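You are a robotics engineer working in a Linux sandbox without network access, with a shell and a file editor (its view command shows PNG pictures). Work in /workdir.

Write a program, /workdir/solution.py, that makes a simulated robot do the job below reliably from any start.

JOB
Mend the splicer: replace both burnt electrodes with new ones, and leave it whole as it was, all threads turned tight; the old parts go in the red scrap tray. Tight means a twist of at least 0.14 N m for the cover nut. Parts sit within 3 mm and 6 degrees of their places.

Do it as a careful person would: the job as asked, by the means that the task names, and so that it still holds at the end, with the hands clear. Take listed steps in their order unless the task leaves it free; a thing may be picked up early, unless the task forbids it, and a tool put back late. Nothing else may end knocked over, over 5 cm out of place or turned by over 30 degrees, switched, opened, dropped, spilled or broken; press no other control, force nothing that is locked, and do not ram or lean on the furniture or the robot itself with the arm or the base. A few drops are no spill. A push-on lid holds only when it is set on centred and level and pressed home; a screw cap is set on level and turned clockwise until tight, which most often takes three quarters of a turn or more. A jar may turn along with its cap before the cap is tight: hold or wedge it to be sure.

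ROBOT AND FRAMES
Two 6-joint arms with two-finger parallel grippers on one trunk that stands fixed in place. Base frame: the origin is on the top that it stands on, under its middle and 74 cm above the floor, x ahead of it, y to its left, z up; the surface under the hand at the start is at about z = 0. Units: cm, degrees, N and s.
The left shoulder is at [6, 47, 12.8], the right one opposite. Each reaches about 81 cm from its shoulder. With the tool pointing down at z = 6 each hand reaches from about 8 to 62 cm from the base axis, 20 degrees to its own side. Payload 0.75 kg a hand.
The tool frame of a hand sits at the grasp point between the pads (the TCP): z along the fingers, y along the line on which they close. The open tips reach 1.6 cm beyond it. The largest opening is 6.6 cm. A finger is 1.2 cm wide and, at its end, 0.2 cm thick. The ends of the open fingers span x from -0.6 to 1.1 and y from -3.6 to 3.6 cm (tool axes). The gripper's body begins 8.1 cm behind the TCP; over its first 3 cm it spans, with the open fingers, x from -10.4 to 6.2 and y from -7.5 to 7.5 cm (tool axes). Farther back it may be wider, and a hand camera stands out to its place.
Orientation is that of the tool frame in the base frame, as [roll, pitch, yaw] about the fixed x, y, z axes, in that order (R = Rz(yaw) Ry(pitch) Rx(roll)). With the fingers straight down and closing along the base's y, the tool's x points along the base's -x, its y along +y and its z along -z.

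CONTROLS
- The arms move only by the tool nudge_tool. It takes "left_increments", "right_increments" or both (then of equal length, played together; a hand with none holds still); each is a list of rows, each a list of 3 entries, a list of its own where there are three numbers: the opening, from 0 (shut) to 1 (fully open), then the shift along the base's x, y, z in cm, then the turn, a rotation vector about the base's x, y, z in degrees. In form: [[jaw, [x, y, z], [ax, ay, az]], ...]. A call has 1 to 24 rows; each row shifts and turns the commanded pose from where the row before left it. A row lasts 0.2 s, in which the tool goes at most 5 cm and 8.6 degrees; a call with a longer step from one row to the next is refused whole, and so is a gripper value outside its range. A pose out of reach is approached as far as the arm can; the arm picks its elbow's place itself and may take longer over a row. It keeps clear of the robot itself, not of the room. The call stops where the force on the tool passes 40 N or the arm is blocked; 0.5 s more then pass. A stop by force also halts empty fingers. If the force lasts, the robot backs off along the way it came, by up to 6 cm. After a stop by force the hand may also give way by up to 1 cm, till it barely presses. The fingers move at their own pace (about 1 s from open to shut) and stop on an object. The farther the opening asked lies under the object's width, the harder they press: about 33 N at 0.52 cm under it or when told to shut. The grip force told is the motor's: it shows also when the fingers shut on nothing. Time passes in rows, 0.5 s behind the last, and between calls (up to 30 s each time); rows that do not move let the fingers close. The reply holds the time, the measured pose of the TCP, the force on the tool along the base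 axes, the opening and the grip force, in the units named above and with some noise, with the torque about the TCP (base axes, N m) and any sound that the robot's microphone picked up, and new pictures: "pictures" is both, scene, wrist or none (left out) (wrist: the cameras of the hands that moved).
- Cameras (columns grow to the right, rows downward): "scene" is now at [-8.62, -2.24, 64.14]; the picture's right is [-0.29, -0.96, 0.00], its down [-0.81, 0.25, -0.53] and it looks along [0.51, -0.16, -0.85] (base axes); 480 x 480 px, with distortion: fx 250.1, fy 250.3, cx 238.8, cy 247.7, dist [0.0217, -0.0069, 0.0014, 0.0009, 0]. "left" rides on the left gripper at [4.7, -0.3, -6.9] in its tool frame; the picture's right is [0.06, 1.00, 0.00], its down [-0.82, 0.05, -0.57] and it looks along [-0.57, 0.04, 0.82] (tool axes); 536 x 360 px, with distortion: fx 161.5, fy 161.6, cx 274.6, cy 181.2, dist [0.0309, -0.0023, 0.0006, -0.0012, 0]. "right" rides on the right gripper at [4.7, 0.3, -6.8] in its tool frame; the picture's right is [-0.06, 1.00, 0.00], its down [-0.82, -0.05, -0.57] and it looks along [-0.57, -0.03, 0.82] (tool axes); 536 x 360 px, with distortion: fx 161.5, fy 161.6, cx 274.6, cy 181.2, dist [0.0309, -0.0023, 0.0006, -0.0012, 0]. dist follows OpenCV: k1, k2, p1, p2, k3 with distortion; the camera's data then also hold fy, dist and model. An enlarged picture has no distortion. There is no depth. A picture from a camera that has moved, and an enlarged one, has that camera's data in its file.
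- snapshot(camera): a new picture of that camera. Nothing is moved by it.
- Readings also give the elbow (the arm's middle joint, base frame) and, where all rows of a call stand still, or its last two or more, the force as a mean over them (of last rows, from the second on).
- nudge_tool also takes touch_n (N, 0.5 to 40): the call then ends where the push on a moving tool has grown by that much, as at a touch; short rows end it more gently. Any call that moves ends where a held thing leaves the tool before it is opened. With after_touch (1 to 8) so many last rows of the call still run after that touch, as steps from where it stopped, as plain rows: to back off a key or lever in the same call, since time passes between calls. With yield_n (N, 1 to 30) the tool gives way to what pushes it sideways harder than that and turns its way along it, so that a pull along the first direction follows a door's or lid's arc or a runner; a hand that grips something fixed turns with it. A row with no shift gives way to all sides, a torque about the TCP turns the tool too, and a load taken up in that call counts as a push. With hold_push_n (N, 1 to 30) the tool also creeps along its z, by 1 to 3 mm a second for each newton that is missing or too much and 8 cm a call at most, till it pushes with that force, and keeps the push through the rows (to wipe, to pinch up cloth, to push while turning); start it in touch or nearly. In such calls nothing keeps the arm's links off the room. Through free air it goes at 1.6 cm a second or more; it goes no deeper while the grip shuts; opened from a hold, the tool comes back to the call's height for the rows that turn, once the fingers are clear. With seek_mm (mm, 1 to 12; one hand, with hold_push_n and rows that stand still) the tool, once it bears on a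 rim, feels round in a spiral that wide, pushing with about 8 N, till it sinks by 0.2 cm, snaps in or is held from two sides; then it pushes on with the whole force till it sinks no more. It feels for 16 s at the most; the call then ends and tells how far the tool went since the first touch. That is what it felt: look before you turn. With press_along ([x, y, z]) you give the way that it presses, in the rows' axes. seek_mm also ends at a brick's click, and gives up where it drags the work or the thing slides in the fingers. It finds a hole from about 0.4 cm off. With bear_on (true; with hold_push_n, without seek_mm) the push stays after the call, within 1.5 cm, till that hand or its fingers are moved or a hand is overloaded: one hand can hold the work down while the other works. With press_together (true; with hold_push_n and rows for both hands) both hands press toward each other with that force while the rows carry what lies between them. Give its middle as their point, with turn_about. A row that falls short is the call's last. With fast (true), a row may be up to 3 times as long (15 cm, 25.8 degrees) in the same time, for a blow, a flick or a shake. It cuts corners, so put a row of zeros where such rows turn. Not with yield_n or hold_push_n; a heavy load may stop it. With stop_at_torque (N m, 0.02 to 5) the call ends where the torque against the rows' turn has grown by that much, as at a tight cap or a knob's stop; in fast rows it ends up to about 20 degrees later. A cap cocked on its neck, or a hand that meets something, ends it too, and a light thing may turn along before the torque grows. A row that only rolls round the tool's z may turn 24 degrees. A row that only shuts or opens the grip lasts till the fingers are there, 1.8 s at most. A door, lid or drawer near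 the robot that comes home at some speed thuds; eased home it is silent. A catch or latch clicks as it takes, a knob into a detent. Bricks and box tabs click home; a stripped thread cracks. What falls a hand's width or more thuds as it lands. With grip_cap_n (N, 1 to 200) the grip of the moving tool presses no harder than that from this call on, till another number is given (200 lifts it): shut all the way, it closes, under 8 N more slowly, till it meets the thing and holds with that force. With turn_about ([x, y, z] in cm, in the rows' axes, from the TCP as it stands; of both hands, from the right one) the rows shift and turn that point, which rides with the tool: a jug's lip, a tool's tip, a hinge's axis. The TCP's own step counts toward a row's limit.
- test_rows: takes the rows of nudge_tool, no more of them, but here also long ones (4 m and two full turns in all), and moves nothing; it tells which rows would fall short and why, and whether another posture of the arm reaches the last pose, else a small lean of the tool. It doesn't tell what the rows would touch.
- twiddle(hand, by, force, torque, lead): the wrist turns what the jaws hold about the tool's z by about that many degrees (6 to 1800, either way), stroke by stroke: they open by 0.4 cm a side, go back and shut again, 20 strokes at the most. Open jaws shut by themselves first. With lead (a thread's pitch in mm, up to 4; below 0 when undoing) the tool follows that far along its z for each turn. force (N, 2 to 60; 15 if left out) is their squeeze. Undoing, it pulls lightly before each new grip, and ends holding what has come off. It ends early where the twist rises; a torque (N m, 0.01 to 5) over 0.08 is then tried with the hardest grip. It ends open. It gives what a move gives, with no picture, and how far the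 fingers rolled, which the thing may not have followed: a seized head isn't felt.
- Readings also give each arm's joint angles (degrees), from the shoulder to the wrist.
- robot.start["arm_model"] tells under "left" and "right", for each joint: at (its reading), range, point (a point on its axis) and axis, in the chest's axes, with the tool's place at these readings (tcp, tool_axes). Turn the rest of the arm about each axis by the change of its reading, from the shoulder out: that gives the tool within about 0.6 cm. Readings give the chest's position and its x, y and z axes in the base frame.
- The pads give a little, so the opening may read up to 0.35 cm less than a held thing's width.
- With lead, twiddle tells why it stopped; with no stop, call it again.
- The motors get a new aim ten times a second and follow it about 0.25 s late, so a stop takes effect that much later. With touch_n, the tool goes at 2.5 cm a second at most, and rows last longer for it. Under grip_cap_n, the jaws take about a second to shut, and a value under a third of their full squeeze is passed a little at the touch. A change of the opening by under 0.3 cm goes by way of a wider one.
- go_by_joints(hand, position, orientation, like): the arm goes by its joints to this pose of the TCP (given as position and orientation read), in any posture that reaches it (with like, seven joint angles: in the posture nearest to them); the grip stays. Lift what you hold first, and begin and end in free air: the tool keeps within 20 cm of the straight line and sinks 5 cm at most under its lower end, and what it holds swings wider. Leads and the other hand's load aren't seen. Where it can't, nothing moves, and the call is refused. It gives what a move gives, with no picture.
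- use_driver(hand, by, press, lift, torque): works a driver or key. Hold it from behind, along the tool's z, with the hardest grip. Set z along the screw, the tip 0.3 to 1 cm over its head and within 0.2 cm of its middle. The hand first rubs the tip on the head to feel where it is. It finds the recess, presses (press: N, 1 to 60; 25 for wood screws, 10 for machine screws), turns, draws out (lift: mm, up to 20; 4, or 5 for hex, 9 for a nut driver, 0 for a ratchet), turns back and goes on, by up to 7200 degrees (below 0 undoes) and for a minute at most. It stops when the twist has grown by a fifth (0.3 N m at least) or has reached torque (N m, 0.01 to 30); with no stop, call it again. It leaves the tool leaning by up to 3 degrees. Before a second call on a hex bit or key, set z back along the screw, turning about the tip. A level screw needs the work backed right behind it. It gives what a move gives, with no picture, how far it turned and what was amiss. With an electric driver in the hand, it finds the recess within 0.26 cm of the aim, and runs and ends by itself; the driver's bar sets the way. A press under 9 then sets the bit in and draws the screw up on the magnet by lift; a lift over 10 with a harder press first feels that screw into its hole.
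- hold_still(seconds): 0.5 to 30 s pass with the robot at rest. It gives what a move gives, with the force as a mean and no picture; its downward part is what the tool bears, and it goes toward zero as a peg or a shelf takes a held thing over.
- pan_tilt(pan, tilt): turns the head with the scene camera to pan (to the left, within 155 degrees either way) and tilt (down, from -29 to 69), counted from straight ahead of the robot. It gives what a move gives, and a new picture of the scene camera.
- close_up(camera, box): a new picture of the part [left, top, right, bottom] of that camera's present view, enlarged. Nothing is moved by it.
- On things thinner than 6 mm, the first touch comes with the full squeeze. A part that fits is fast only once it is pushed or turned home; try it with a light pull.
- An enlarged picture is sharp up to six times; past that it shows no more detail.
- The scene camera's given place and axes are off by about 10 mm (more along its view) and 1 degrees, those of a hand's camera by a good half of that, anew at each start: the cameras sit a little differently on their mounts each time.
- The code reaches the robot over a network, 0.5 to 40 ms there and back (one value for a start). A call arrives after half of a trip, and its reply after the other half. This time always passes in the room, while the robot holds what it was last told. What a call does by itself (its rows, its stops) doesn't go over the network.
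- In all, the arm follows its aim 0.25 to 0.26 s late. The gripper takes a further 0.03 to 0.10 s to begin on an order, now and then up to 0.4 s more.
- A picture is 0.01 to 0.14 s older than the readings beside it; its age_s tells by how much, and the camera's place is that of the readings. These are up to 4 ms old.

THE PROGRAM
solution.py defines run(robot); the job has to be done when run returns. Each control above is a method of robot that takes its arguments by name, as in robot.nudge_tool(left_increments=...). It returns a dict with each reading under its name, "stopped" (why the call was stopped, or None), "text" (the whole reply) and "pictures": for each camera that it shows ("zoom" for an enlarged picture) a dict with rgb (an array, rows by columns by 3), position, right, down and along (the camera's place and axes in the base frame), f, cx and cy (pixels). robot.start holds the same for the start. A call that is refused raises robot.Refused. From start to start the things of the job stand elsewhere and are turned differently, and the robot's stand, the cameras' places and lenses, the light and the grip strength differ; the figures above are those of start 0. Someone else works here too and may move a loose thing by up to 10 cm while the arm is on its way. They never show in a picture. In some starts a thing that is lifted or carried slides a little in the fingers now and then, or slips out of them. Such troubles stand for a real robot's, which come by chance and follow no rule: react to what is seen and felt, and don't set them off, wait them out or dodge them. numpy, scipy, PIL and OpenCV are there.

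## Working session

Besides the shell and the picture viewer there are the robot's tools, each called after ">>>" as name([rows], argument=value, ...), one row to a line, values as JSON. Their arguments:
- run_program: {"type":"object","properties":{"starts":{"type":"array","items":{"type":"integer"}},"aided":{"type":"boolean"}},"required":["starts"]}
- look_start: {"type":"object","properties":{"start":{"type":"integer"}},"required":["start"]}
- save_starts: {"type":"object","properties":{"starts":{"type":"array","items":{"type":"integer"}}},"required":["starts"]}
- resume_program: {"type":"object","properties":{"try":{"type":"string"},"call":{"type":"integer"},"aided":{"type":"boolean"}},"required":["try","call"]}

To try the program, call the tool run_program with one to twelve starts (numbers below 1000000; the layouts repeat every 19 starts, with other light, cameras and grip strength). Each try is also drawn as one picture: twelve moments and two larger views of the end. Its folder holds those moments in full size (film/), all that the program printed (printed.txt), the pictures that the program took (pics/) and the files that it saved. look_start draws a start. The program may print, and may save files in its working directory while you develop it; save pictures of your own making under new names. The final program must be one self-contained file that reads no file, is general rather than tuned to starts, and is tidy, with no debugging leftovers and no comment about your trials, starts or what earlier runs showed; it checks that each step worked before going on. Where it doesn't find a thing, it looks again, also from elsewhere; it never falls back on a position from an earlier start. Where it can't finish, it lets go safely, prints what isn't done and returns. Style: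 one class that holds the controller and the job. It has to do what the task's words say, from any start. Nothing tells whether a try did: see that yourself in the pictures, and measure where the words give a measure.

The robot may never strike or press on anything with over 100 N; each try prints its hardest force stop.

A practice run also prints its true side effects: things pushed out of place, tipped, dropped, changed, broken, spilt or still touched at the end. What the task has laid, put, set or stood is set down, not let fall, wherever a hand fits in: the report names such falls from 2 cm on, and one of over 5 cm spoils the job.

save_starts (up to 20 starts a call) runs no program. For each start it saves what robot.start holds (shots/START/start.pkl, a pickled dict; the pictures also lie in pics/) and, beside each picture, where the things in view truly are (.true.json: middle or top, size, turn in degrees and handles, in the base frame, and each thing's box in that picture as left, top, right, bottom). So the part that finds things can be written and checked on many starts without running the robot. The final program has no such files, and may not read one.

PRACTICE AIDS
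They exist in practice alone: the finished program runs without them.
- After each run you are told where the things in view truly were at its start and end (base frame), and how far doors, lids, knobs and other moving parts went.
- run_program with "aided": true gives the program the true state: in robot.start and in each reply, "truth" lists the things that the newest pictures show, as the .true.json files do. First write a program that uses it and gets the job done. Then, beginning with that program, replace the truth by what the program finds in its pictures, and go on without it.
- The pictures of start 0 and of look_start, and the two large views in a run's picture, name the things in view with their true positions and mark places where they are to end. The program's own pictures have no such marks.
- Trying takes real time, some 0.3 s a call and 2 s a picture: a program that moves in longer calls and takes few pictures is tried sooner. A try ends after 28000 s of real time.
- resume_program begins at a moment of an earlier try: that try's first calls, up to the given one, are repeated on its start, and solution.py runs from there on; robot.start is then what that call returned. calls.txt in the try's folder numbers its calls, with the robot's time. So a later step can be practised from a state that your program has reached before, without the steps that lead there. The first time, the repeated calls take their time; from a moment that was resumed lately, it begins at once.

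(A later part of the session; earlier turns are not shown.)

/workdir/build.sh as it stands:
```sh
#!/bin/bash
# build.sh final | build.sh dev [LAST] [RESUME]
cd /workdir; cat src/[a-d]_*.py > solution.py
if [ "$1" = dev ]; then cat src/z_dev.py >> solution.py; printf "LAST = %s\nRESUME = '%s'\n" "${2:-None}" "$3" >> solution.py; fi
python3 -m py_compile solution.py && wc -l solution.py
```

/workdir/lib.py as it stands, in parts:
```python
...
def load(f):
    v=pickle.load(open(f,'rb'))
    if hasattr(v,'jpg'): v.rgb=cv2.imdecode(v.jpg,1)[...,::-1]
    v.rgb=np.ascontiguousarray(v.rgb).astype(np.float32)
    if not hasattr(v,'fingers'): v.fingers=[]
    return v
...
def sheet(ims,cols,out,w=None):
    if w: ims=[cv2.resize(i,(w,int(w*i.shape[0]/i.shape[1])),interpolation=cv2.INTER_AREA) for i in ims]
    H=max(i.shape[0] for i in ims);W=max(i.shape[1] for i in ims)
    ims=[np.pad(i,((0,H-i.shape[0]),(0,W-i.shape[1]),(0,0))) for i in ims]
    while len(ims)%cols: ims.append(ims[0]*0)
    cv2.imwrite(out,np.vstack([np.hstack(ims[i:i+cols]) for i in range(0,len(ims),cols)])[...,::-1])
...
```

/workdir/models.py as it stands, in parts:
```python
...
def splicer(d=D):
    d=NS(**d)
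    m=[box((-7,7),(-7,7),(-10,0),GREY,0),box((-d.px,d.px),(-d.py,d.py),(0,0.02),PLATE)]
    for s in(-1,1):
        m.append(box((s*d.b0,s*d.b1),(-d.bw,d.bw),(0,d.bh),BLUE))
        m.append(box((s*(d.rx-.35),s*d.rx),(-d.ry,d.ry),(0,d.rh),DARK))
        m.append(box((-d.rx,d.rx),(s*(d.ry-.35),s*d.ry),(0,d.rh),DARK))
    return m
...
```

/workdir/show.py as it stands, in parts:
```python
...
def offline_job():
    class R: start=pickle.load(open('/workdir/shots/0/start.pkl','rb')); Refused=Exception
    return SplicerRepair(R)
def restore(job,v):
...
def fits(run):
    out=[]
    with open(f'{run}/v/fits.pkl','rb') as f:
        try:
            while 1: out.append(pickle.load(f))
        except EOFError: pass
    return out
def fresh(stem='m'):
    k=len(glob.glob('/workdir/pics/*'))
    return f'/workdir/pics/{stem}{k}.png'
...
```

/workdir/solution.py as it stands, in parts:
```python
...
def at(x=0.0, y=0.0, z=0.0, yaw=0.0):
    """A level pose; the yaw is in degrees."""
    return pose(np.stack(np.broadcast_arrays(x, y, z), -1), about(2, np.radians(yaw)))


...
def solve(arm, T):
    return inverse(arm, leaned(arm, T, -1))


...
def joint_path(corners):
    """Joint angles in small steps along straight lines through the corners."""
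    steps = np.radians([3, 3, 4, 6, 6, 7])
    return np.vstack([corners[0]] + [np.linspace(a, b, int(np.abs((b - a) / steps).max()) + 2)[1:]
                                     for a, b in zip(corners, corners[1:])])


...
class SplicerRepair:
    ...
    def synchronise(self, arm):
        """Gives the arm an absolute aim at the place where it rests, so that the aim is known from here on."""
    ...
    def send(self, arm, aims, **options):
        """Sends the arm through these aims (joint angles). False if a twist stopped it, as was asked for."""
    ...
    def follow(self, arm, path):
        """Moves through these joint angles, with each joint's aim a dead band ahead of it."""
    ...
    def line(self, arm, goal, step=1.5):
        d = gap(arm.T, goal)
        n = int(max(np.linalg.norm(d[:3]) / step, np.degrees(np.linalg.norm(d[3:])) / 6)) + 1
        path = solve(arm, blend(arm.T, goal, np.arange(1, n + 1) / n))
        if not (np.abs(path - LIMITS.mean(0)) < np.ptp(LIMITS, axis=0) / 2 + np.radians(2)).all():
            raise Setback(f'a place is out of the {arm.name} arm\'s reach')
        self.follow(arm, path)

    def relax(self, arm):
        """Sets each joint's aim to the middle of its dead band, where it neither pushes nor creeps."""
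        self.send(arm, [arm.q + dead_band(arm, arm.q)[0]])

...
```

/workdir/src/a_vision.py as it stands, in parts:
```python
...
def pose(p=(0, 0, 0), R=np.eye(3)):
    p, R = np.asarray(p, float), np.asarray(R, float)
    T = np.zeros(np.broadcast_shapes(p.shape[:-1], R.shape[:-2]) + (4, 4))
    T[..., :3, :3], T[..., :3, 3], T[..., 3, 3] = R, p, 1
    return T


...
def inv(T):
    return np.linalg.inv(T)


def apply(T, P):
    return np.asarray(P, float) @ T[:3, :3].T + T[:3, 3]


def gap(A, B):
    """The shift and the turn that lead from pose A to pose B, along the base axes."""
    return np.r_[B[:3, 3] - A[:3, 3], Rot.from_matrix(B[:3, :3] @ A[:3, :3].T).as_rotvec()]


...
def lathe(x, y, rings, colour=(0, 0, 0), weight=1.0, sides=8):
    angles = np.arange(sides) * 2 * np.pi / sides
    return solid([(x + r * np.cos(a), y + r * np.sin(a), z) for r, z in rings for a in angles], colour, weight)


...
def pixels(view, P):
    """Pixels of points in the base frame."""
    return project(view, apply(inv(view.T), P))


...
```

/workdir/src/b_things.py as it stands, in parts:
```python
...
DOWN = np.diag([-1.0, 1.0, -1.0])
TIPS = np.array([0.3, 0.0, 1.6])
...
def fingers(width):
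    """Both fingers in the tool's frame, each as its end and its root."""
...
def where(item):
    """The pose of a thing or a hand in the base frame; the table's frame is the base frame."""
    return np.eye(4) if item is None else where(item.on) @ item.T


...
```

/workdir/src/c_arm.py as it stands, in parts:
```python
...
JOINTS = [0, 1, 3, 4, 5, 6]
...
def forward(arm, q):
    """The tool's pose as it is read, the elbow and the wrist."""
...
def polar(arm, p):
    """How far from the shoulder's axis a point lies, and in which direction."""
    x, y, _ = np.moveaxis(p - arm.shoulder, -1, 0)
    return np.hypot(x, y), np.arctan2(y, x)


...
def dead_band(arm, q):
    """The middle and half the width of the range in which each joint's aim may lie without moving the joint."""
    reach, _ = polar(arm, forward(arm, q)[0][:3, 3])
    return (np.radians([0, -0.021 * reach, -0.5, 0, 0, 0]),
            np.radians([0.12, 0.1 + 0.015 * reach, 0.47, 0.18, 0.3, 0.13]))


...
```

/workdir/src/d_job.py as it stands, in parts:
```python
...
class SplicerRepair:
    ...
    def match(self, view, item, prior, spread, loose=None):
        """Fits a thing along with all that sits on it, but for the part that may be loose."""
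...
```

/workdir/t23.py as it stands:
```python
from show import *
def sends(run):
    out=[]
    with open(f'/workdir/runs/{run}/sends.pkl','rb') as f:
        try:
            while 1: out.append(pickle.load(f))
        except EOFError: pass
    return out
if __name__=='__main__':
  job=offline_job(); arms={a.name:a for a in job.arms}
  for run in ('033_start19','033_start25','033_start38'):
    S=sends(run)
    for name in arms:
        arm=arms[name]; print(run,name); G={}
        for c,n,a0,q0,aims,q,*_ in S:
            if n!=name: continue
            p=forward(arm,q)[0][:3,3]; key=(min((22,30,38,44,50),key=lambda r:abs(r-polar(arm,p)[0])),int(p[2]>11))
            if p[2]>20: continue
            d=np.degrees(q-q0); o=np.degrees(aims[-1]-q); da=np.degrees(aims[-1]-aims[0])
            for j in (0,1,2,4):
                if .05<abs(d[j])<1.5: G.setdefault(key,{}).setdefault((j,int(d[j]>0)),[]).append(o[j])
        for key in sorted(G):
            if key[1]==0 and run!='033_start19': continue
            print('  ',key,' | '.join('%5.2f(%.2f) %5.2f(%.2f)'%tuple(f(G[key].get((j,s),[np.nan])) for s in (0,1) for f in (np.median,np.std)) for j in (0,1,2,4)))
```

```bash
cd /workdir && cat > t25.py <<'EOF'
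from t23 import *
S=sends('034_start25'); k0=[i for i,s in enumerate(S) if len(s[4])==1][0]
S=S[k0+1:]; a0=S[0][2]; q0=S[0][3]
A=np.degrees([s[4][-1]-a0 for s in S]); Q=np.degrees([s[5]-q0 for s in S]); J=np.array([s[10] for s in S])[:,JOINTS]
f=lambda x:' '.join('%d'%round(100*v) for v in x)
print('waist aim',f(A[:48,0]));print('waist q  ',f(Q[:48,0]));print('waist J  ',f(J[:48,0]-J[0,0]));print('fore q  ',f(Q[:48,3]));print('roll q  ',f(Q[:48,5])); print('elbow q  ',f(Q[:48,2]))
print('elbow aim',f(A[48:96,2]));print('elbow q  ',f(Q[48:96,2]));print('elbow J  ',f(J[48:96,2]-J[0,2]));print('sh q  ',f(Q[48:96,1]));print('pitch q  ',f(Q[48:96,4]))
for j in range(5): print(j,'aim',f(A[96:144,j]));print('   q',f(Q[96:144,j]))
for lo in (144,184):
    R=S[lo:lo+40]; sg=np.array([np.sign(s[4][-1]-s[4][0]) for s in R]); off=np.degrees([s[4][-1]-s[5] for s in R])
    for j in range(6): print(lo,j,[ '%.2f(%.2f)'%(off[sg[:,j]==s,j].mean(),off[sg[:,j]==s,j].std()) for s in (-1,1)])
EOF
python3 t25.py
```

```text
waist aim 5 10 15 20 25 30 35 40 45 50 55 60 55 50 45 40 35 30 25 20 15 10 5 0 -5 -10 -15 -20 -25 -30 -35 -40 -45 -50 -55 -60 -55 -50 -45 -40 -35 -30 -25 -20 -15 -10 -5 0
waist q   0 -1 -1 0 0 0 -1 -1 5 12 17 23 25 25 25 25 25 25 20 7 3 2 2 5 4 0 -9 -13 -13 -39 -39 -44 -47 -49 -51 -52 -52 -54 -54 -54 -54 -50 -34 -20 -20 -18 -5 -4
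waist J   0 0 0 0 0 0 0 0 -10 -10 -20 -30 -30 -30 -30 -30 -30 -30 -30 -10 -10 0 0 0 0 0 10 10 10 40 40 40 50 50 50 50 50 50 50 50 50 50 30 20 20 20 10 10
fore q   0 0 0 0 0 0 20 20 20 20 20 20 19 19 19 19 19 19 29 29 29 29 29 19 19 19 19 19 19 20 20 20 20 20 20 20 21 21 21 21 21 21 -1 -11 -11 -11 -11 -11
roll q   0 -1 -1 0 0 0 -24 -24 -28 -21 -26 -20 -18 -18 -18 -18 -18 -28 -34 -48 -51 -23 -23 -18 -9 -13 -22 -16 -16 -32 -32 -37 -20 -22 -24 -25 -15 -17 -17 -7 -7 7 6 11 11 4 6 8
elbow q   -5 -6 -7 -8 -8 -8 0 -1 -4 -8 -11 -16 -5 -5 -10 -10 -14 -14 -15 -11 -13 -13 -14 -15 -14 -13 -11 -2 -2 -20 -20 -19 -18 -18 -18 -17 -19 -20 -20 -21 -21 -19 -20 -8 -6 -4 -10 -7
elbow aim 10 20 30 40 50 60 70 80 90 100 110 120 110 100 90 80 70 60 50 40 30 20 10 0 -10 -20 -30 -40 -50 -60 -70 -80 -90 -100 -110 -120 -110 -100 -90 -80 -70 -60 -50 -40 -30 -20 -10 0
elbow q   4 8 11 44 49 49 52 57 56 57 62 74 80 84 84 83 65 59 52 49 54 49 28 10 13 11 8 -32 -39 -62 -65 -65 -68 -67 -92 -89 -82 -80 -77 -73 -83 -75 -89 -64 -60 -58 -37 -33
elbow J   10 10 10 50 60 60 60 60 60 60 60 80 80 90 90 90 70 70 60 60 60 60 30 20 20 10 10 -30 -30 -60 -60 -60 -60 -60 -80 -80 -80 -80 -80 -80 -80 -80 -80 -60 -50 -50 -20 -20
sh q   -7 -9 -11 -9 -10 -10 -12 -12 -12 -12 -13 -11 -13 -14 -14 -15 -12 -8 -6 -4 -9 -8 -10 -10 -12 -12 -10 -10 -9 -10 -9 -9 -7 -9 -6 -9 -13 -14 -16 -18 -10 -16 -9 -8 -10 -7 -8 -10
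pitch q   -5 -8 -9 -15 -18 -18 -19 5 7 5 2 8 3 0 0 2 27 29 15 16 7 10 12 20 -1 1 2 3 7 32 -7 -7 -6 -5 18 8 -16 -27 -28 -29 -17 -11 7 1 -2 -6 -6 -9
0 aim 5 10 15 20 25 30 35 40 45 50 55 60 55 50 45 40 35 30 25 20 15 10 5 0 -5 -10 -15 -20 -25 -30 -35 -40 -45 -50 -55 -60 -55 -50 -45 -40 -35 -30 -25 -20 -15 -10 -5 0
   q -9 11 15 20 18 22 21 31 39 41 42 43 42 45 43 44 44 40 39 14 14 11 5 -6 -26 -24 -24 -25 -29 -23 -31 -41 -48 -62 -64 -61 -61 -66 -66 -63 -48 -44 -43 -40 -31 -25 -24 -18
1 aim 13 26 39 52 65 78 91 104 117 130 143 156 143 130 117 104 91 78 65 52 39 26 13 0 -13 -26 -39 -52 -65 -78 -91 -104 -117 -130 -143 -156 -143 -130 -117 -104 -91 -78 -65 -52 -39 -26 -13 0
   q -17 -11 0 6 15 23 39 44 50 106 105 106 116 116 119 116 118 114 113 115 112 112 112 89 81 29 22 25 15 16 -1 0 -12 -32 -62 -66 -69 -74 -74 -77 -78 -85 -74 -76 -74 -76 -70 -36
2 aim 10 20 30 40 50 60 70 80 90 100 110 120 110 100 90 80 70 60 50 40 30 20 10 0 -10 -20 -30 -40 -50 -60 -70 -80 -90 -100 -110 -120 -110 -100 -90 -80 -70 -60 -50 -40 -30 -20 -10 0
   q -2 -12 -11 -17 -3 5 13 30 48 48 52 80 78 79 71 62 57 57 41 26 28 21 15 21 7 11 18 -10 -12 -70 -61 -68 -93 -91 -106 -106 -104 -98 -100 -98 -96 -85 -77 -70 -60 -40 -38 -41
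3 aim 7 14 21 28 35 42 49 56 63 70 77 84 77 70 63 56 49 42 35 28 21 14 7 0 -7 -14 -21 -28 -35 -42 -49 -56 -63 -70 -77 -84 -77 -70 -63 -56 -49 -42 -35 -28 -21 -14 -7 0
   q 7 8 3 4 46 38 42 45 47 69 69 102 105 94 74 71 71 59 47 53 42 38 38 35 41 11 11 -30 -32 -36 -30 -30 -33 -35 -51 -62 -62 -62 -62 -42 -41 -39 -36 -35 -35 -34 -3 4
4 aim 8 16 24 32 40 48 56 64 72 80 88 96 88 80 72 64 56 48 40 32 24 16 8 0 -8 -16 -24 -32 -40 -48 -56 -64 -72 -80 -88 -96 -88 -80 -72 -64 -56 -48 -40 -32 -24 -16 -8 0
   q -12 2 41 51 44 48 54 62 57 110 107 95 117 107 115 106 109 94 93 74 67 34 40 27 29 -31 -31 -12 -20 -2 -46 -41 -32 -45 -69 -74 -83 -83 -82 -73 -63 -38 -26 -21 -23 -31 -22 17
144 0 ['-0.12(0.15)', '0.11(0.09)']
144 1 ['-1.88(0.21)', '-0.24(0.16)']
144 2 ['-1.01(0.27)', '-0.01(0.33)']
144 3 ['-0.20(0.12)', '0.18(0.13)']
144 4 ['-0.16(0.27)', '0.21(0.25)']
144 5 ['-0.18(0.14)', '0.26(0.17)']
184 0 ['-0.12(0.09)', '0.18(0.08)']
184 1 ['-1.91(0.18)', '-0.29(0.13)']
184 2 ['-0.83(0.26)', '-0.02(0.22)']
184 3 ['-0.17(0.08)', '0.16(0.10)']
184 4 ['-0.18(0.24)', '0.30(0.20)']
184 5 ['-0.10(0.11)', '0.26(0.16)']
```

```bash
cd /workdir && cat >> t25.py <<'EOF'
print('----')
job=offline_job(); arm=job.arms[0]
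for lo in (144,184):
    R=S[lo:lo+40]; sg=np.array([np.sign(s[4][-1]-s[4][0]) for s in R]); off=np.array([s[4][-1]-s[5] for s in R]); q=np.array([s[5] for s in R])
    res=off.copy()
    for j in range(6):
        for s in (-1,1): res[sg[:,j]==s,j]-=off[sg[:,j]==s,j].mean()
    print(np.corrcoef(res.T))
    E=np.array([gap(forward(arm,a)[0]@pose(TIPS),forward(arm,b)[0]@pose(TIPS)) for a,b in zip(q+res,q)]); print(E[:,:3].std(0),np.degrees(E[:,3:]).std(0))
P=np.array([six(forward(arm,s[5])[0]@pose(R=DOWN)) for s in S[:96]]); PA=np.array([six(forward(arm,s[4][-1])[0]@pose(R=DOWN)) for s in S[:96]])
for k in range(6): print('xyzrpw'[k],f(P[:48,k]-P[0,k]))
for k in range(6): print('xyzrpw'[k],f(P[48:,k]-P[48,k]))
EOF
python3 t25.py | sed -n '/----/,$p'; sed -n 1,12p runs/034_start25/printed.txt | cut -c1-300
```

```text
----
[[ 1.   -0.02 -0.06 -0.68  0.16  0.63]
 [-0.02  1.   -0.86 -0.14  0.58  0.03]
 [-0.06 -0.86  1.    0.18 -0.85 -0.08]
 [-0.68 -0.14  0.18  1.   -0.17 -0.47]
 [ 0.16  0.58 -0.85 -0.17  1.    0.13]
 [ 0.63  0.03 -0.08 -0.47  0.13  1.  ]]
[0.08 0.08 0.08] [0.13 0.14 0.13]
[[ 1.   -0.07  0.06 -0.47 -0.07  0.57]
 [-0.07  1.   -0.82  0.14  0.73 -0.18]
 [ 0.06 -0.82  1.   -0.12 -0.84  0.15]
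 [-0.47  0.14 -0.12  1.    0.16 -0.18]
 [-0.07  0.73 -0.84  0.16  1.   -0.22]
 [ 0.57 -0.18  0.15 -0.18 -0.22  1.  ]]
[0.06 0.06 0.07] [0.09 0.17 0.12]
x 0 0 0 0 0 0 -2 -2 -2 -1 -1 0 0 0 1 1 2 2 2 2 3 3 3 3 3 3 3 1 1 4 4 4 5 5 5 5 2 2 2 2 2 1 7 2 2 1 2 1
y 0 -1 -1 0 0 0 6 6 11 17 21 26 27 27 27 27 27 27 27 16 13 12 12 11 10 7 0 -4 -4 -24 -24 -28 -31 -32 -34 -35 -35 -36 -36 -36 -36 -33 -27 -20 -20 -18 -8 -7
z 0 1 2 2 2 2 1 2 3 2 3 3 3 3 4 4 5 5 6 6 6 6 7 7 7 7 7 6 6 9 9 9 7 7 7 7 7 8 8 9 9 9 9 9 8 8 8 8
r 0 0 0 0 0 0 20 20 20 20 20 20 20 20 20 20 20 20 30 30 30 30 30 20 20 20 20 20 20 20 20 20 20 20 20 20 20 20 20 20 20 20 0 -10 -10 -10 -10 -10
p 0 0 0 0 0 0 0 0 0 0 0 0 -10 -10 -10 -10 -10 -10 -10 -10 -10 -10 -10 -10 -10 -10 -10 -10 -10 0 0 0 0 0 0 0 10 10 10 10 10 10 -10 -10 -10 -10 -10 -10
w 0 0 0 0 0 0 20 20 30 30 40 40 40 40 40 40 40 50 50 50 50 20 20 20 10 10 10 0 0 -10 -10 -10 -30 -30 -30 -30 -40 -40 -40 -50 -50 -60 -40 -30 -30 -20 -10 -10
x 0 -1 -2 -14 -15 -15 -16 -27 -27 -27 -28 -35 -36 -37 -37 -37 -38 -36 -28 -27 -26 -25 -17 -12 -6 -6 -5 12 13 14 29 29 30 29 32 34 39 42 41 40 40 34 34 26 25 26 17 16
y 0 1 1 -1 -1 -1 -1 2 2 2 2 1 0 0 0 0 0 0 3 3 3 4 4 3 5 5 5 5 6 8 8 8 8 8 7 7 10 10 10 9 9 11 12 9 9 9 9 9
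z 0 -1 -1 -20 -21 -21 -21 -24 -23 -24 -25 -33 -35 -36 -36 -35 -28 -28 -26 -26 -24 -23 -10 -1 -1 0 0 21 23 36 37 37 37 38 49 50 49 49 49 49 48 48 50 36 35 32 22 21
r 0 0 0 0 0 0 0 0 0 0 0 0 0 0 0 0 0 0 0 0 0 0 10 10 10 10 10 10 10 10 20 20 20 20 20 20 20 20 20 20 20 30 30 30 30 30 30 30
p 0 0 0 30 30 30 30 60 60 60 60 80 80 80 80 80 90 90 70 70 60 60 40 30 10 10 10 -30 -30 -30 -70 -70 -70 -70 -70 -80 -100 -110 -110 -110 -100 -90 -80 -60 -60 -60 -40 -40
w 0 0 0 0 -10 -10 -10 -10 -10 -10 -10 -10 -10 -10 -10 -10 -10 -10 -10 -10 -10 -10 -10 -10 -10 -10 -10 -10 -10 -10 -10 -10 -10 -10 -10 -10 -10 -10 -10 -10 -10 -10 -10 -10 -10 -10 40 40
y", line 1390, in g
    try: r = f(self, *a, **k)
             ~^^^^^^^^^^^^^^^
  File "solution.py", line 712, in follow
    self.send(arm, [q + middle + side * half
    ~~~~~~~~~^^^^^^^^^^^^^^^^^^^^^^^^^^^^^^^
                    for q, (middle, half), side in zip(path, bands, np.vstack([0.8 * sides[0], sides]))])
                    ^^^^^^^^^^^^^^^^^^^^^^^^^^^^^^^^^^^^^^^^^^^^^^^^^^^^^^^^^^^^^^^^^^^^^^^^^^^^^^^^^^^^^
  File "solution.py", line 1414, in _send2
    before = arm.aim.copy(), arm.q.copy()
             ^^^^^^^
AttributeError: 'types.SimpleNamespace' object has no attribute 'aim'
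```

```bash
cd /workdir && ./build.sh dev 1; cat >> solution.py <<'EOF'
def _prep(self):
    rng=np.random.default_rng(1)
    for arm in self.arms: self.synchronise(arm)
    arm=self.arms[0]
    home = solve(arm, arm.home)
    self.follow(arm, joint_path([arm.q, np.r_[arm.q[0], home[1:5], arm.q[5]], home])[1:])
    G=at(arm.shoulder[0]+46,arm.shoulder[1]+5,14,0)@pose(R=DOWN)
    self.line(arm,G); self.relax(arm)
    W=np.radians([0,0,0,0,0,1])
    st=np.radians([.05,.13,.1,.07,.08,.05]); n=12
    for s in [1]*n+[-1]*(2*n)+[1]*n:
        a=arm.aim+s*st; self.send(arm,[a,a+1.5*W,a])
    base=arm.aim.copy(); half=np.radians([.1,.8,.47,.18,.3,.13])
    for wig in (0,.8,2.0):
      for k in range(30):
        sg=rng.choice([-1,1],6)
        goal=base+np.radians(rng.uniform(-.2,.2,6))
        far=goal-sg*(np.radians(.6)+half); a=goal+sg*half
        self.send(arm,[far,far]+list(np.linspace(far,a,4)[1:])+[a+wig*W,a])
SplicerRepair.prepare=_prep
EOF
cat > t26.py <<'EOF'
from t23 import *
S=sends(sys.argv[1]); k0=[i for i,s in enumerate(S) if len(s[4])==1][0]
S=S[k0+1:]; a0=S[0][2]; q0=S[0][3]
A=np.degrees([s[4][-1]-a0 for s in S[:48]]); Q=np.degrees([s[5]-q0 for s in S[:48]])
f=lambda x:' '.join('%d'%round(100*v) for v in x)
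for j in range(5): print(j,'aim',f(A[:48,j]));print('   q',f(Q[:48,j]))
job=offline_job(); arm=job.arms[0]
for lo in (48,78,108):
    R=S[lo:lo+30]; sg=np.array([np.sign(s[4][-1]-s[4][0]) for s in R]); off=np.array([s[4][-1]-s[5] for s in R]); q=np.array([s[5] for s in R])
    res=off.copy()
    print(lo,[ '%.2f(%.2f)'%(np.degrees(off[sg[:,j]==s,j].mean()),np.degrees(off[sg[:,j]==s,j].std())) for j in range(6) for s in (-1,1)])
    for j in range(6):
        for s in (-1,1): res[sg[:,j]==s,j]-=off[sg[:,j]==s,j].mean()
    E=np.array([gap(forward(arm,a)[0]@pose(TIPS),forward(arm,b)[0]@pose(TIPS)) for a,b in zip(q+res,q)]); print(E[:,:3].std(0),np.degrees(E[:,3:]).std(0))
EOF
```

```text
1451 solution.py
```

>>> run_program(starts=[25], aided=true)

```text
start 25: the program ran to its end; ended at 244 s after 145 calls; force stops 0; side effects: none; picture: runs/035_start25/film.png
truly, at the start (base frame, cm): splicer body middle [16.7, -5.4, 6.3], turned -101.0 degrees; new electrode middle [-2.5, -30.0, 0.6], turned -141.0 degrees; new electrode middle [11.6, -21.4, 0.6], turned -16.0 degrees; wind hood middle [16.8, -5.4, 12.9], turned -101.0 degrees; red scrap tray top [19.5, -27.0, 0.4], turned -90.0 degrees; red scrap tray middle [19.5, -27.0, 1.3], turned -90.0 degrees; leaflet middle [43.7, -0.7, 13.3], turned -90.0 degrees; electrode holder middle [6.0, -23.5, 0.5], turned -90.0 degrees
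truly, at the end (base frame, cm): splicer body middle [16.7, -5.4, 6.3], turned -101.0 degrees; new electrode middle [-2.5, -30.0, 0.6], turned -141.0 degrees; new electrode middle [11.6, -21.4, 0.6], turned -16.0 degrees; wind hood middle [16.8, -5.4, 12.9], turned -101.0 degrees; red scrap tray top [19.5, -27.0, 0.4], turned -90.0 degrees; red scrap tray middle [19.5, -27.0, 1.3], turned -90.0 degrees
```

```bash
cd /workdir && python3 t26.py 035_start25
```

```text
0 aim 5 10 15 20 25 30 35 40 45 50 55 60 55 50 45 40 35 30 25 20 15 10 5 0 -5 -10 -15 -20 -25 -30 -35 -40 -45 -50 -55 -60 -55 -50 -45 -40 -35 -30 -25 -20 -15 -10 -5 0
   q 0 2 1 19 19 18 20 43 44 42 61 60 58 57 47 46 42 40 38 19 8 11 11 0 -2 -15 -16 -18 -16 -36 -41 -41 -49 -51 -56 -56 -55 -55 -50 -53 -47 -46 -38 -33 -22 -12 -12 -14
1 aim 13 26 39 52 65 78 91 104 117 130 143 156 143 130 117 104 91 78 65 52 39 26 13 0 -13 -26 -39 -52 -65 -78 -91 -104 -117 -130 -143 -156 -143 -130 -117 -104 -91 -78 -65 -52 -39 -26 -13 0
   q -5 -5 -6 -2 29 42 42 47 85 87 101 104 110 107 108 108 109 103 105 96 92 97 77 76 66 63 36 39 3 -15 -22 -48 -51 -54 -75 -93 -99 -93 -100 -102 -101 -96 -96 -97 -89 -78 -80 -60
2 aim 10 20 30 40 50 60 70 80 90 100 110 120 110 100 90 80 70 60 50 40 30 20 10 0 -10 -20 -30 -40 -50 -60 -70 -80 -90 -100 -110 -120 -110 -100 -90 -80 -70 -60 -50 -40 -30 -20 -10 0
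   q 8 7 9 22 46 36 43 54 52 70 85 91 87 92 93 90 85 86 80 51 51 36 33 26 25 7 13 -24 -26 -37 -46 -49 -59 -66 -65 -82 -76 -92 -85 -85 -79 -89 -62 -60 -44 -53 -6 13
3 aim 7 14 21 28 35 42 49 56 63 70 77 84 77 70 63 56 49 42 35 28 21 14 7 0 -7 -14 -21 -28 -35 -42 -49 -56 -63 -70 -77 -84 -77 -70 -63 -56 -49 -42 -35 -28 -21 -14 -7 0
   q -1 11 32 24 34 56 66 48 76 88 83 85 92 93 82 60 61 40 26 22 39 15 0 12 -22 5 -39 -31 -37 -42 -32 -57 -48 -49 -82 -78 -87 -85 -74 -55 -56 -44 -42 -31 -25 -15 -1 6
4 aim 8 16 24 32 40 48 56 64 72 80 88 96 88 80 72 64 56 48 40 32 24 16 8 0 -8 -16 -24 -32 -40 -48 -56 -64 -72 -80 -88 -96 -88 -80 -72 -64 -56 -48 -40 -32 -24 -16 -8 0
   q -13 6 13 17 52 57 50 55 87 75 97 98 86 82 82 77 81 68 44 42 34 6 -9 7 -8 -21 -35 -22 -44 -64 -60 -79 -66 -87 -94 -120 -98 -78 -69 -80 -77 -63 -59 -61 -16 -18 -25 6
48 ['-0.05(0.08)', '0.13(0.08)', '-1.90(0.14)', '-0.37(0.15)', '-0.75(0.15)', '-0.00(0.22)', '-0.15(0.10)', '0.06(0.09)', '-0.25(0.17)', '0.09(0.16)', '-0.09(0.12)', '0.17(0.12)']
[0.06 0.05 0.06] [0.1  0.14 0.11]
78 ['-0.07(0.08)', '0.09(0.06)', '-1.83(0.11)', '-0.43(0.11)', '-0.82(0.19)', '-0.07(0.14)', '-0.11(0.12)', '-0.01(0.15)', '-0.14(0.16)', '0.07(0.14)', '-0.17(0.12)', '-0.16(0.14)']
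[0.07 0.06 0.06] [0.12 0.16 0.11]
108 ['-0.11(0.05)', '0.04(0.06)', '-1.86(0.12)', '-0.56(0.11)', '-0.61(0.19)', '0.07(0.14)', '-0.11(0.12)', '-0.03(0.11)', '-0.23(0.11)', '-0.01(0.19)', '-0.27(0.15)', '-0.20(0.14)']
[0.05 0.04 0.06] [0.11 0.12 0.13]
```

```bash
cd /workdir && cat > t27.py <<'EOF'
from t23 import *
job=offline_job(); arms={a.name:a for a in job.arms}
for run in sys.argv[1:]:
  S=sends(run); print(run); rows=[]
  for c,n,a0,q0,aims,q,*_ in S:
    arm=arms[n]; d=np.degrees(q-q0); m,h=dead_band(arm,q)
    last=np.degrees(aims[-1]-q-m)
    r=np.where((np.abs(d)>.25)&(np.abs(d)<3),last-np.sign(d)*np.degrees(h),np.nan)
    rows.append(np.r_[c,polar(arm,forward(arm,q)[0][:3,3])[0],forward(arm,q)[0][2,3],r])
  rows=np.array(rows)
  import warnings; warnings.simplefilter('ignore')
  for k in range(5,len(rows)-10,21): print(np.nanmedian(rows[k:k+21],0))
EOF
python3 t27.py 033_start25 033_start19; grep -c . runs/033_start25/log.txt; head -5 runs/033_start25/log.txt | cut -c1-200; grep -n "go_by" runs/033_start25/calls.txt
```

```text
033_start25
[18.   22.07  7.01  0.11 -0.22  0.11 -0.05  0.19  0.1 ]
[39.   22.02 15.96  0.18 -0.08  0.01 -0.26  0.21  0.21]
[60.   30.08 15.97 -0.01 -0.2   0.21 -0.44  0.03  0.11]
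[81.   30.2   5.99 -0.06 -0.3   0.19   nan  0.24  0.03]
[102.    38.15   5.95   0.24  -0.29   0.26  -0.28   0.18   0.31]
[123.    38.14  15.96   0.11  -0.44   0.27  -0.3   -0.02   0.2 ]
[144.    44.13  16.14   0.31  -0.54   0.6   -0.15  -0.28   0.49]
[165.    44.13   6.07   0.15  -0.31   0.32    nan  -0.09   0.14]
[186.    50.08   5.86   0.17  -0.28   0.33   0.05  -0.21   0.28]
[207.    50.08  15.85   0.26  -0.02   0.15  -0.25  -0.03   0.47]
[228.    21.95   7.11  -0.3    0.03  -0.21   0.12   0.23   0.05]
[249.    21.96  16.02   0.24   0.23  -0.27  -0.27   0.21   0.22]
[270.    30.08  15.95   0.06   0.12  -0.29    nan   0.38  -0.04]
[291.    30.09   5.97   0.18  -0.14  -0.14  -0.02   0.41   0.1 ]
[312.    37.99   5.93    nan  -0.11   0.      nan   0.25    nan]
[333.    38.03  15.92   0.08  -0.15  -0.22   0.05   0.27  -0.21]
[354.    44.02  16.06   0.04  -0.1    0.01  -0.11   0.18  -0.22]
[375.    44.03   5.93   0.12  -0.2    0.05  -0.07   0.1   -0.07]
[396.    50.03   5.76    nan  -0.22   0.14   0.12   0.21  -0.34]
[417.    50.08  15.95  -0.05  -0.11   0.31    nan  -0.15    nan]
033_start19
[19.   22.05  7.11  0.04 -0.13  0.22  0.18 -0.11 -0.06]
[40.   22.   16.05  0.07 -0.06 -0.14  0.17  0.3  -0.17]
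[61.   29.98 15.98 -0.11  0.01 -0.14 -0.17  0.17 -0.13]
[82.   30.09  6.06 -0.01 -0.08  0.11   nan  0.15 -0.03]
[103.    38.04   5.96    nan  -0.1   -0.1     nan   0.16  -0.19]
[124.    38.15  16.1   -0.1   -0.22   0.18   0.2    0.09  -0.14]
[145.    44.06  15.97  -0.22  -0.27   0.12   0.16   0.05  -0.07]
[166.    44.18   5.99    nan  -0.28   0.24    nan   0.06  -0.51]
[187.    50.08   6.11  -0.39  -0.27   0.12    nan  -0.03  -0.41]
[208.    50.06  15.87    nan  -0.07   0.14  -0.04   0.09  -0.68]
[229.    21.99   7.19  -0.13   0.04   0.06  -0.04   0.01  -0.07]
[250.    21.97  16.06  -0.18   0.25  -0.05  -0.04   0.04  -0.2 ]
[271.    30.01  16.06  -0.13   0.2   -0.11  -0.14  -0.07  -0.02]
[292.    30.05   6.05  -0.06   0.02   0.02  -0.26  -0.02  -0.32]
[313.    37.95   6.1     nan   0.17  -0.07   0.     0.03  -0.05]
[334.    37.94  16.06   0.01   0.04   0.1     nan  -0.26  -0.31]
[355.    44.    16.06  -0.17  -0.14  -0.26    nan   0.09  -0.23]
[376.    43.97   5.99   0.     0.06  -0.28  -0.09   0.21  -0.06]
[397.    49.93   5.88  -0.3    0.12  -0.33   0.01   0.03  -0.19]
[418.    50.    15.97  -0.11   0.12  -0.15    nan   0.02  -0.4 ]
2
   0    0    0  ===== 0 find the things
 428  438  402  END {}
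1:1 0.8 s go_by_joints
3:3 3.1 s go_by_joints
```

```bash
cd /workdir && python3 show.py 032_start19 8 9 18 10 | tail -8
```

```text
8 splicer (1.0, 0.4, 0.8, 4.0) was 0.94 now 0.94 [ 19.11   2.33  10.17  -0.32   0.18 -88.4 ] 930
8 first cover nut (0.25, 0.2, 1.5, 3.0) was 0.94 now 0.97 [ 21.87   0.57  11.71   0.01   0.01 -88.4 ] 66
9 splicer (0.2, 0.2, 0.7, 1.5) was 0.89 now 0.87 [ 19.15   2.33  10.14   0.28  -0.05 -88.62] 940
9 first cover nut (0.25, 0.2, 1.5, 3.0) was 0.91 now 0.86 [ 21.89   0.75  11.93  -0.     0.01 -88.67] 91
18 first cover nut (1.0, 0.4, 0.8, 4.0) was 1.00 now 1.00 [  6.31  16.85   0.61  -0.01  -0.01 -89.8 ] 54
10 splicer (0.2, 0.2, 0.7, 1.5) was 0.72 now 0.75 [ 19.08   2.39  10.12  -0.53  -0.06 -88.76] 738
/workdir/pics/m8.png
```

View /workdir/pics/m8.png

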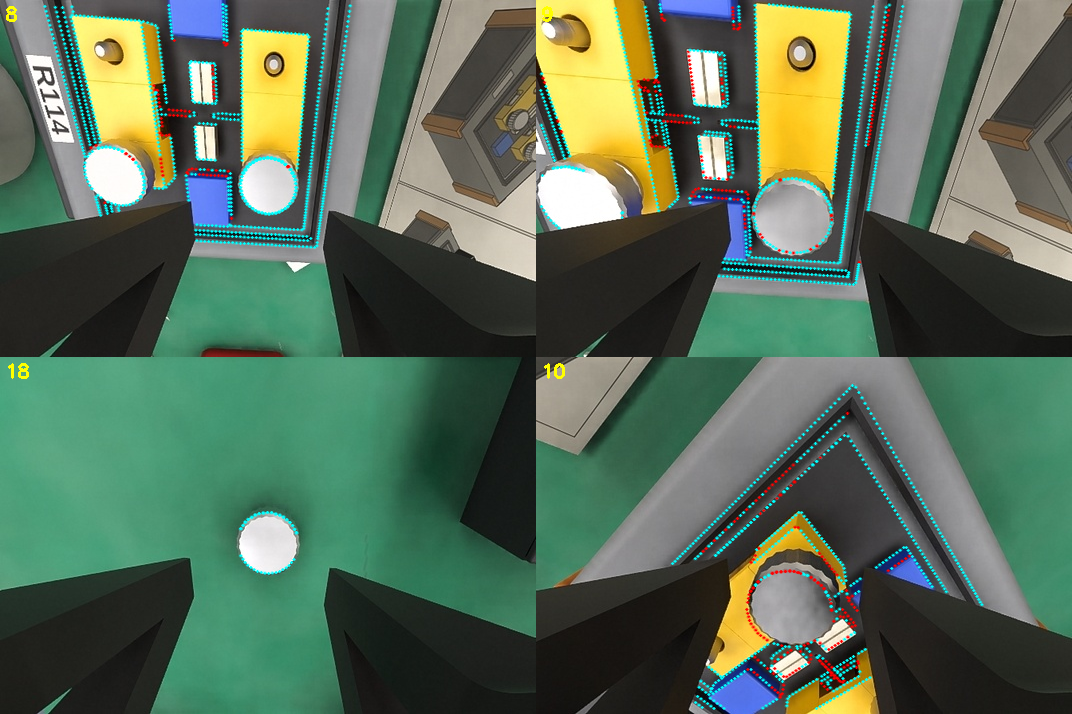

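```bash
cd /workdir && cat > t28.py <<'EOF'
from show import *
job=offline_job(); run='/workdir/runs/032_start19'; F=fits(run); ims=[]
for n,k in ((9,0),(10,0),(20,1),(8,0),(21,1),(17,0)):
    v=load(f'{run}/v/{n:03d}.pkl'); restore(job,v)
    S=[f for f in F if f[0]==n and f[1]=='splicer'][0][5]; T=S@job.nuts[k].seat
    if n==17: T=T@at(z=.5)
    im=cv2.resize(v.rgb.astype(np.uint8),None,fx=3,fy=3,interpolation=cv2.INTER_CUBIC)
    for r,z,c in ((1.06,1.8,(255,0,255)),(1.06,.8,(255,0,0))):
        a=np.radians(np.arange(0,360,10)); P=np.c_[r*np.cos(a),r*np.sin(a),a*0+z]
        for p in (pixels(v,apply(T,P))+.5)*3-.5: cv2.circle(im,tuple(int(8*x) for x in p),9,c,-1,16,3)
    c=(pixels(v,apply(T,(0,0,1.5)))*3).astype(int); im=np.pad(im,((200,200),(200,200),(0,0)))
    ims.append(im[c[1]:c[1]+400,c[0]:c[0]+400])
out=fresh(); sheet(ims,3,out); print(out)
EOF
python3 t28.py
```

```text
/workdir/pics/m9.png
```

View /workdir/pics/m9.png

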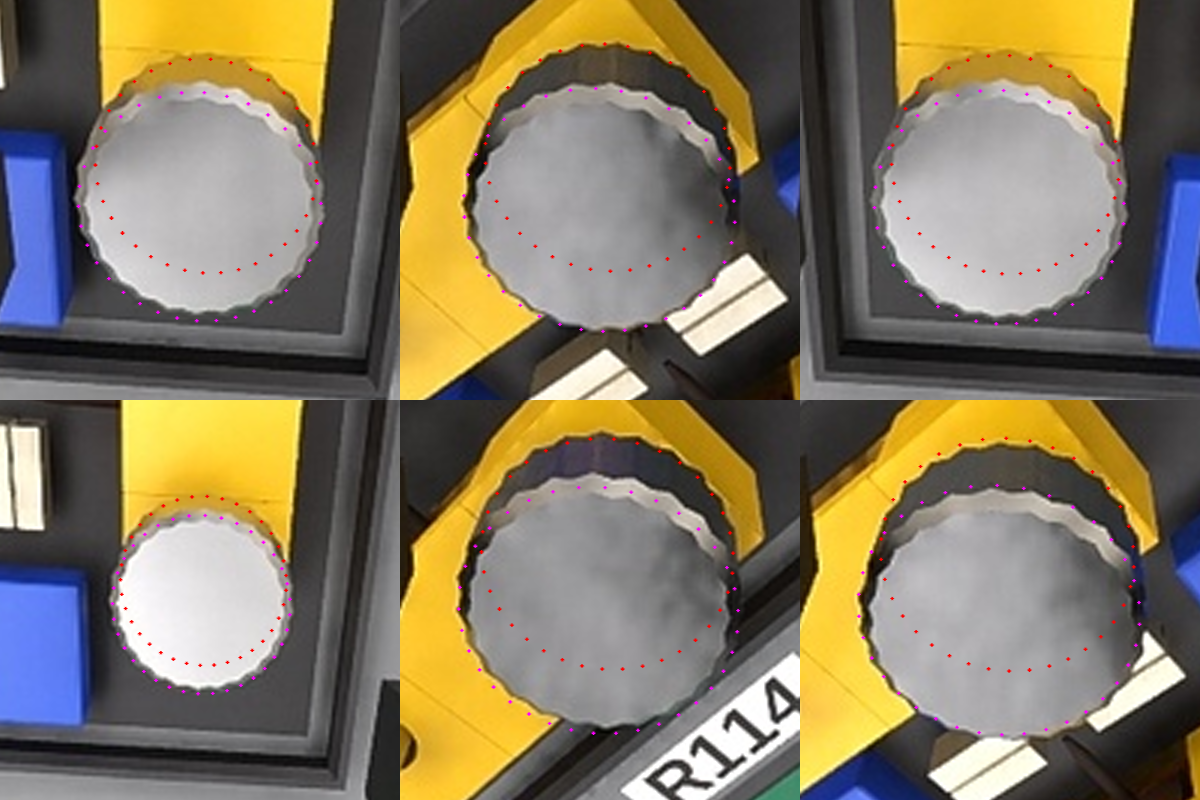

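```bash
cd /workdir && cat > t29.py <<'EOF'
from show import *
job=offline_job(); run='/workdir/runs/032_start19'; F=fits(run)
cases=[(8,0),(9,0),(10,0),(19,1),(20,1),(21,1),(18,0),(28,1)]
V={n:load(f'{run}/v/{n:03d}.pkl') for n,_ in cases}
for r1,z1,r2,col in ((1.015,1.77,1.015,225),(1.06,1.68,1.02,225),(1.09,1.68,1.02,200),(1.09,1.7,1.04,200),(1.05,1.66,1.05,200),(1.09,1.66,1.0,200)):
    out=[]
    for n,k in cases:
        v=V[n]; restore(job,v); nut=job.nuts[k]
        nut.model=[lathe(0,0,[(r1,z1),(r2,1.8)],(col,)*3,sides=16),lathe(0,0,[(r1,.8),(r1,z1)],(100,)*3,0,16),lathe(0,0,[(.75,0),(.75,.8)],(100,)*3,0)]
        if nut.on: job.splicer.T=[f for f in F if f[0]==n and f[1]=='splicer'][0][5]; nut.T=nut.seat
        T=where(nut); r=job.match(v,nut,T,(.3,.4,1,1)); d=(inv(v.fingers[0][1])@r.T-inv(v.fingers[0][1])@T)[:3,3]
        out.append('%.2f %5.2f %5.2f'%(r.quality,d[0],d[2]))
    print(r1,z1,r2,col,' | '.join(out))
EOF
python3 t29.py
```

```text
1.015 1.77 1.015 225 0.96 -0.05  0.16 | 0.96  0.24 -0.37 | 0.83  0.16 -0.22 | 0.84 -0.04  0.18 | 0.98  0.25 -0.40 | 0.96  0.25 -0.31 | 1.00  0.26 -0.59 | 0.98  0.11 -0.60
1.06 1.68 1.02 225 1.00 -0.05  0.19 | 0.87  0.06 -0.03 | 0.89  0.03 -0.07 | 1.00 -0.05  0.21 | 0.86  0.05 -0.02 | 0.89  0.11 -0.07 | 1.00 -0.02  0.08 | 1.00 -0.14  0.05
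1.09 1.68 1.02 200 0.87 -0.03  0.17 | 0.91  0.02  0.03 | 0.83 -0.01 -0.05 | 0.84 -0.04  0.21 | 0.88  0.02  0.03 | 0.86 -0.00  0.07 | 1.00  0.03 -0.02 | 0.93 -0.09 -0.05
1.09 1.7 1.04 200 1.00  0.01  0.11 | 0.86  0.01  0.10 | 0.85 -0.01 -0.02 | 1.00  0.02  0.12 | 0.89 -0.01  0.12 | 0.87 -0.01  0.14 | 0.96  0.02  0.04 | 0.96 -0.09 -0.02
1.05 1.66 1.05 200 1.00  0.06 -0.02 | 0.98  0.19 -0.22 | 0.94  0.01 -0.00 | 0.84  0.04  0.01 | 0.93  0.04  0.04 | 0.92  0.07  0.06 | 0.92  0.08 -0.13 | 0.91  0.01 -0.25
1.09 1.66 1.0 200 0.96 -0.00  0.11 | 0.92  0.03 -0.01 | 0.84 -0.01 -0.07 | 0.87  0.00  0.12 | 0.92  0.02 -0.02 | 0.87  0.01 -0.00 | 0.98  0.03 -0.02 | 0.98 -0.09 -0.03
```

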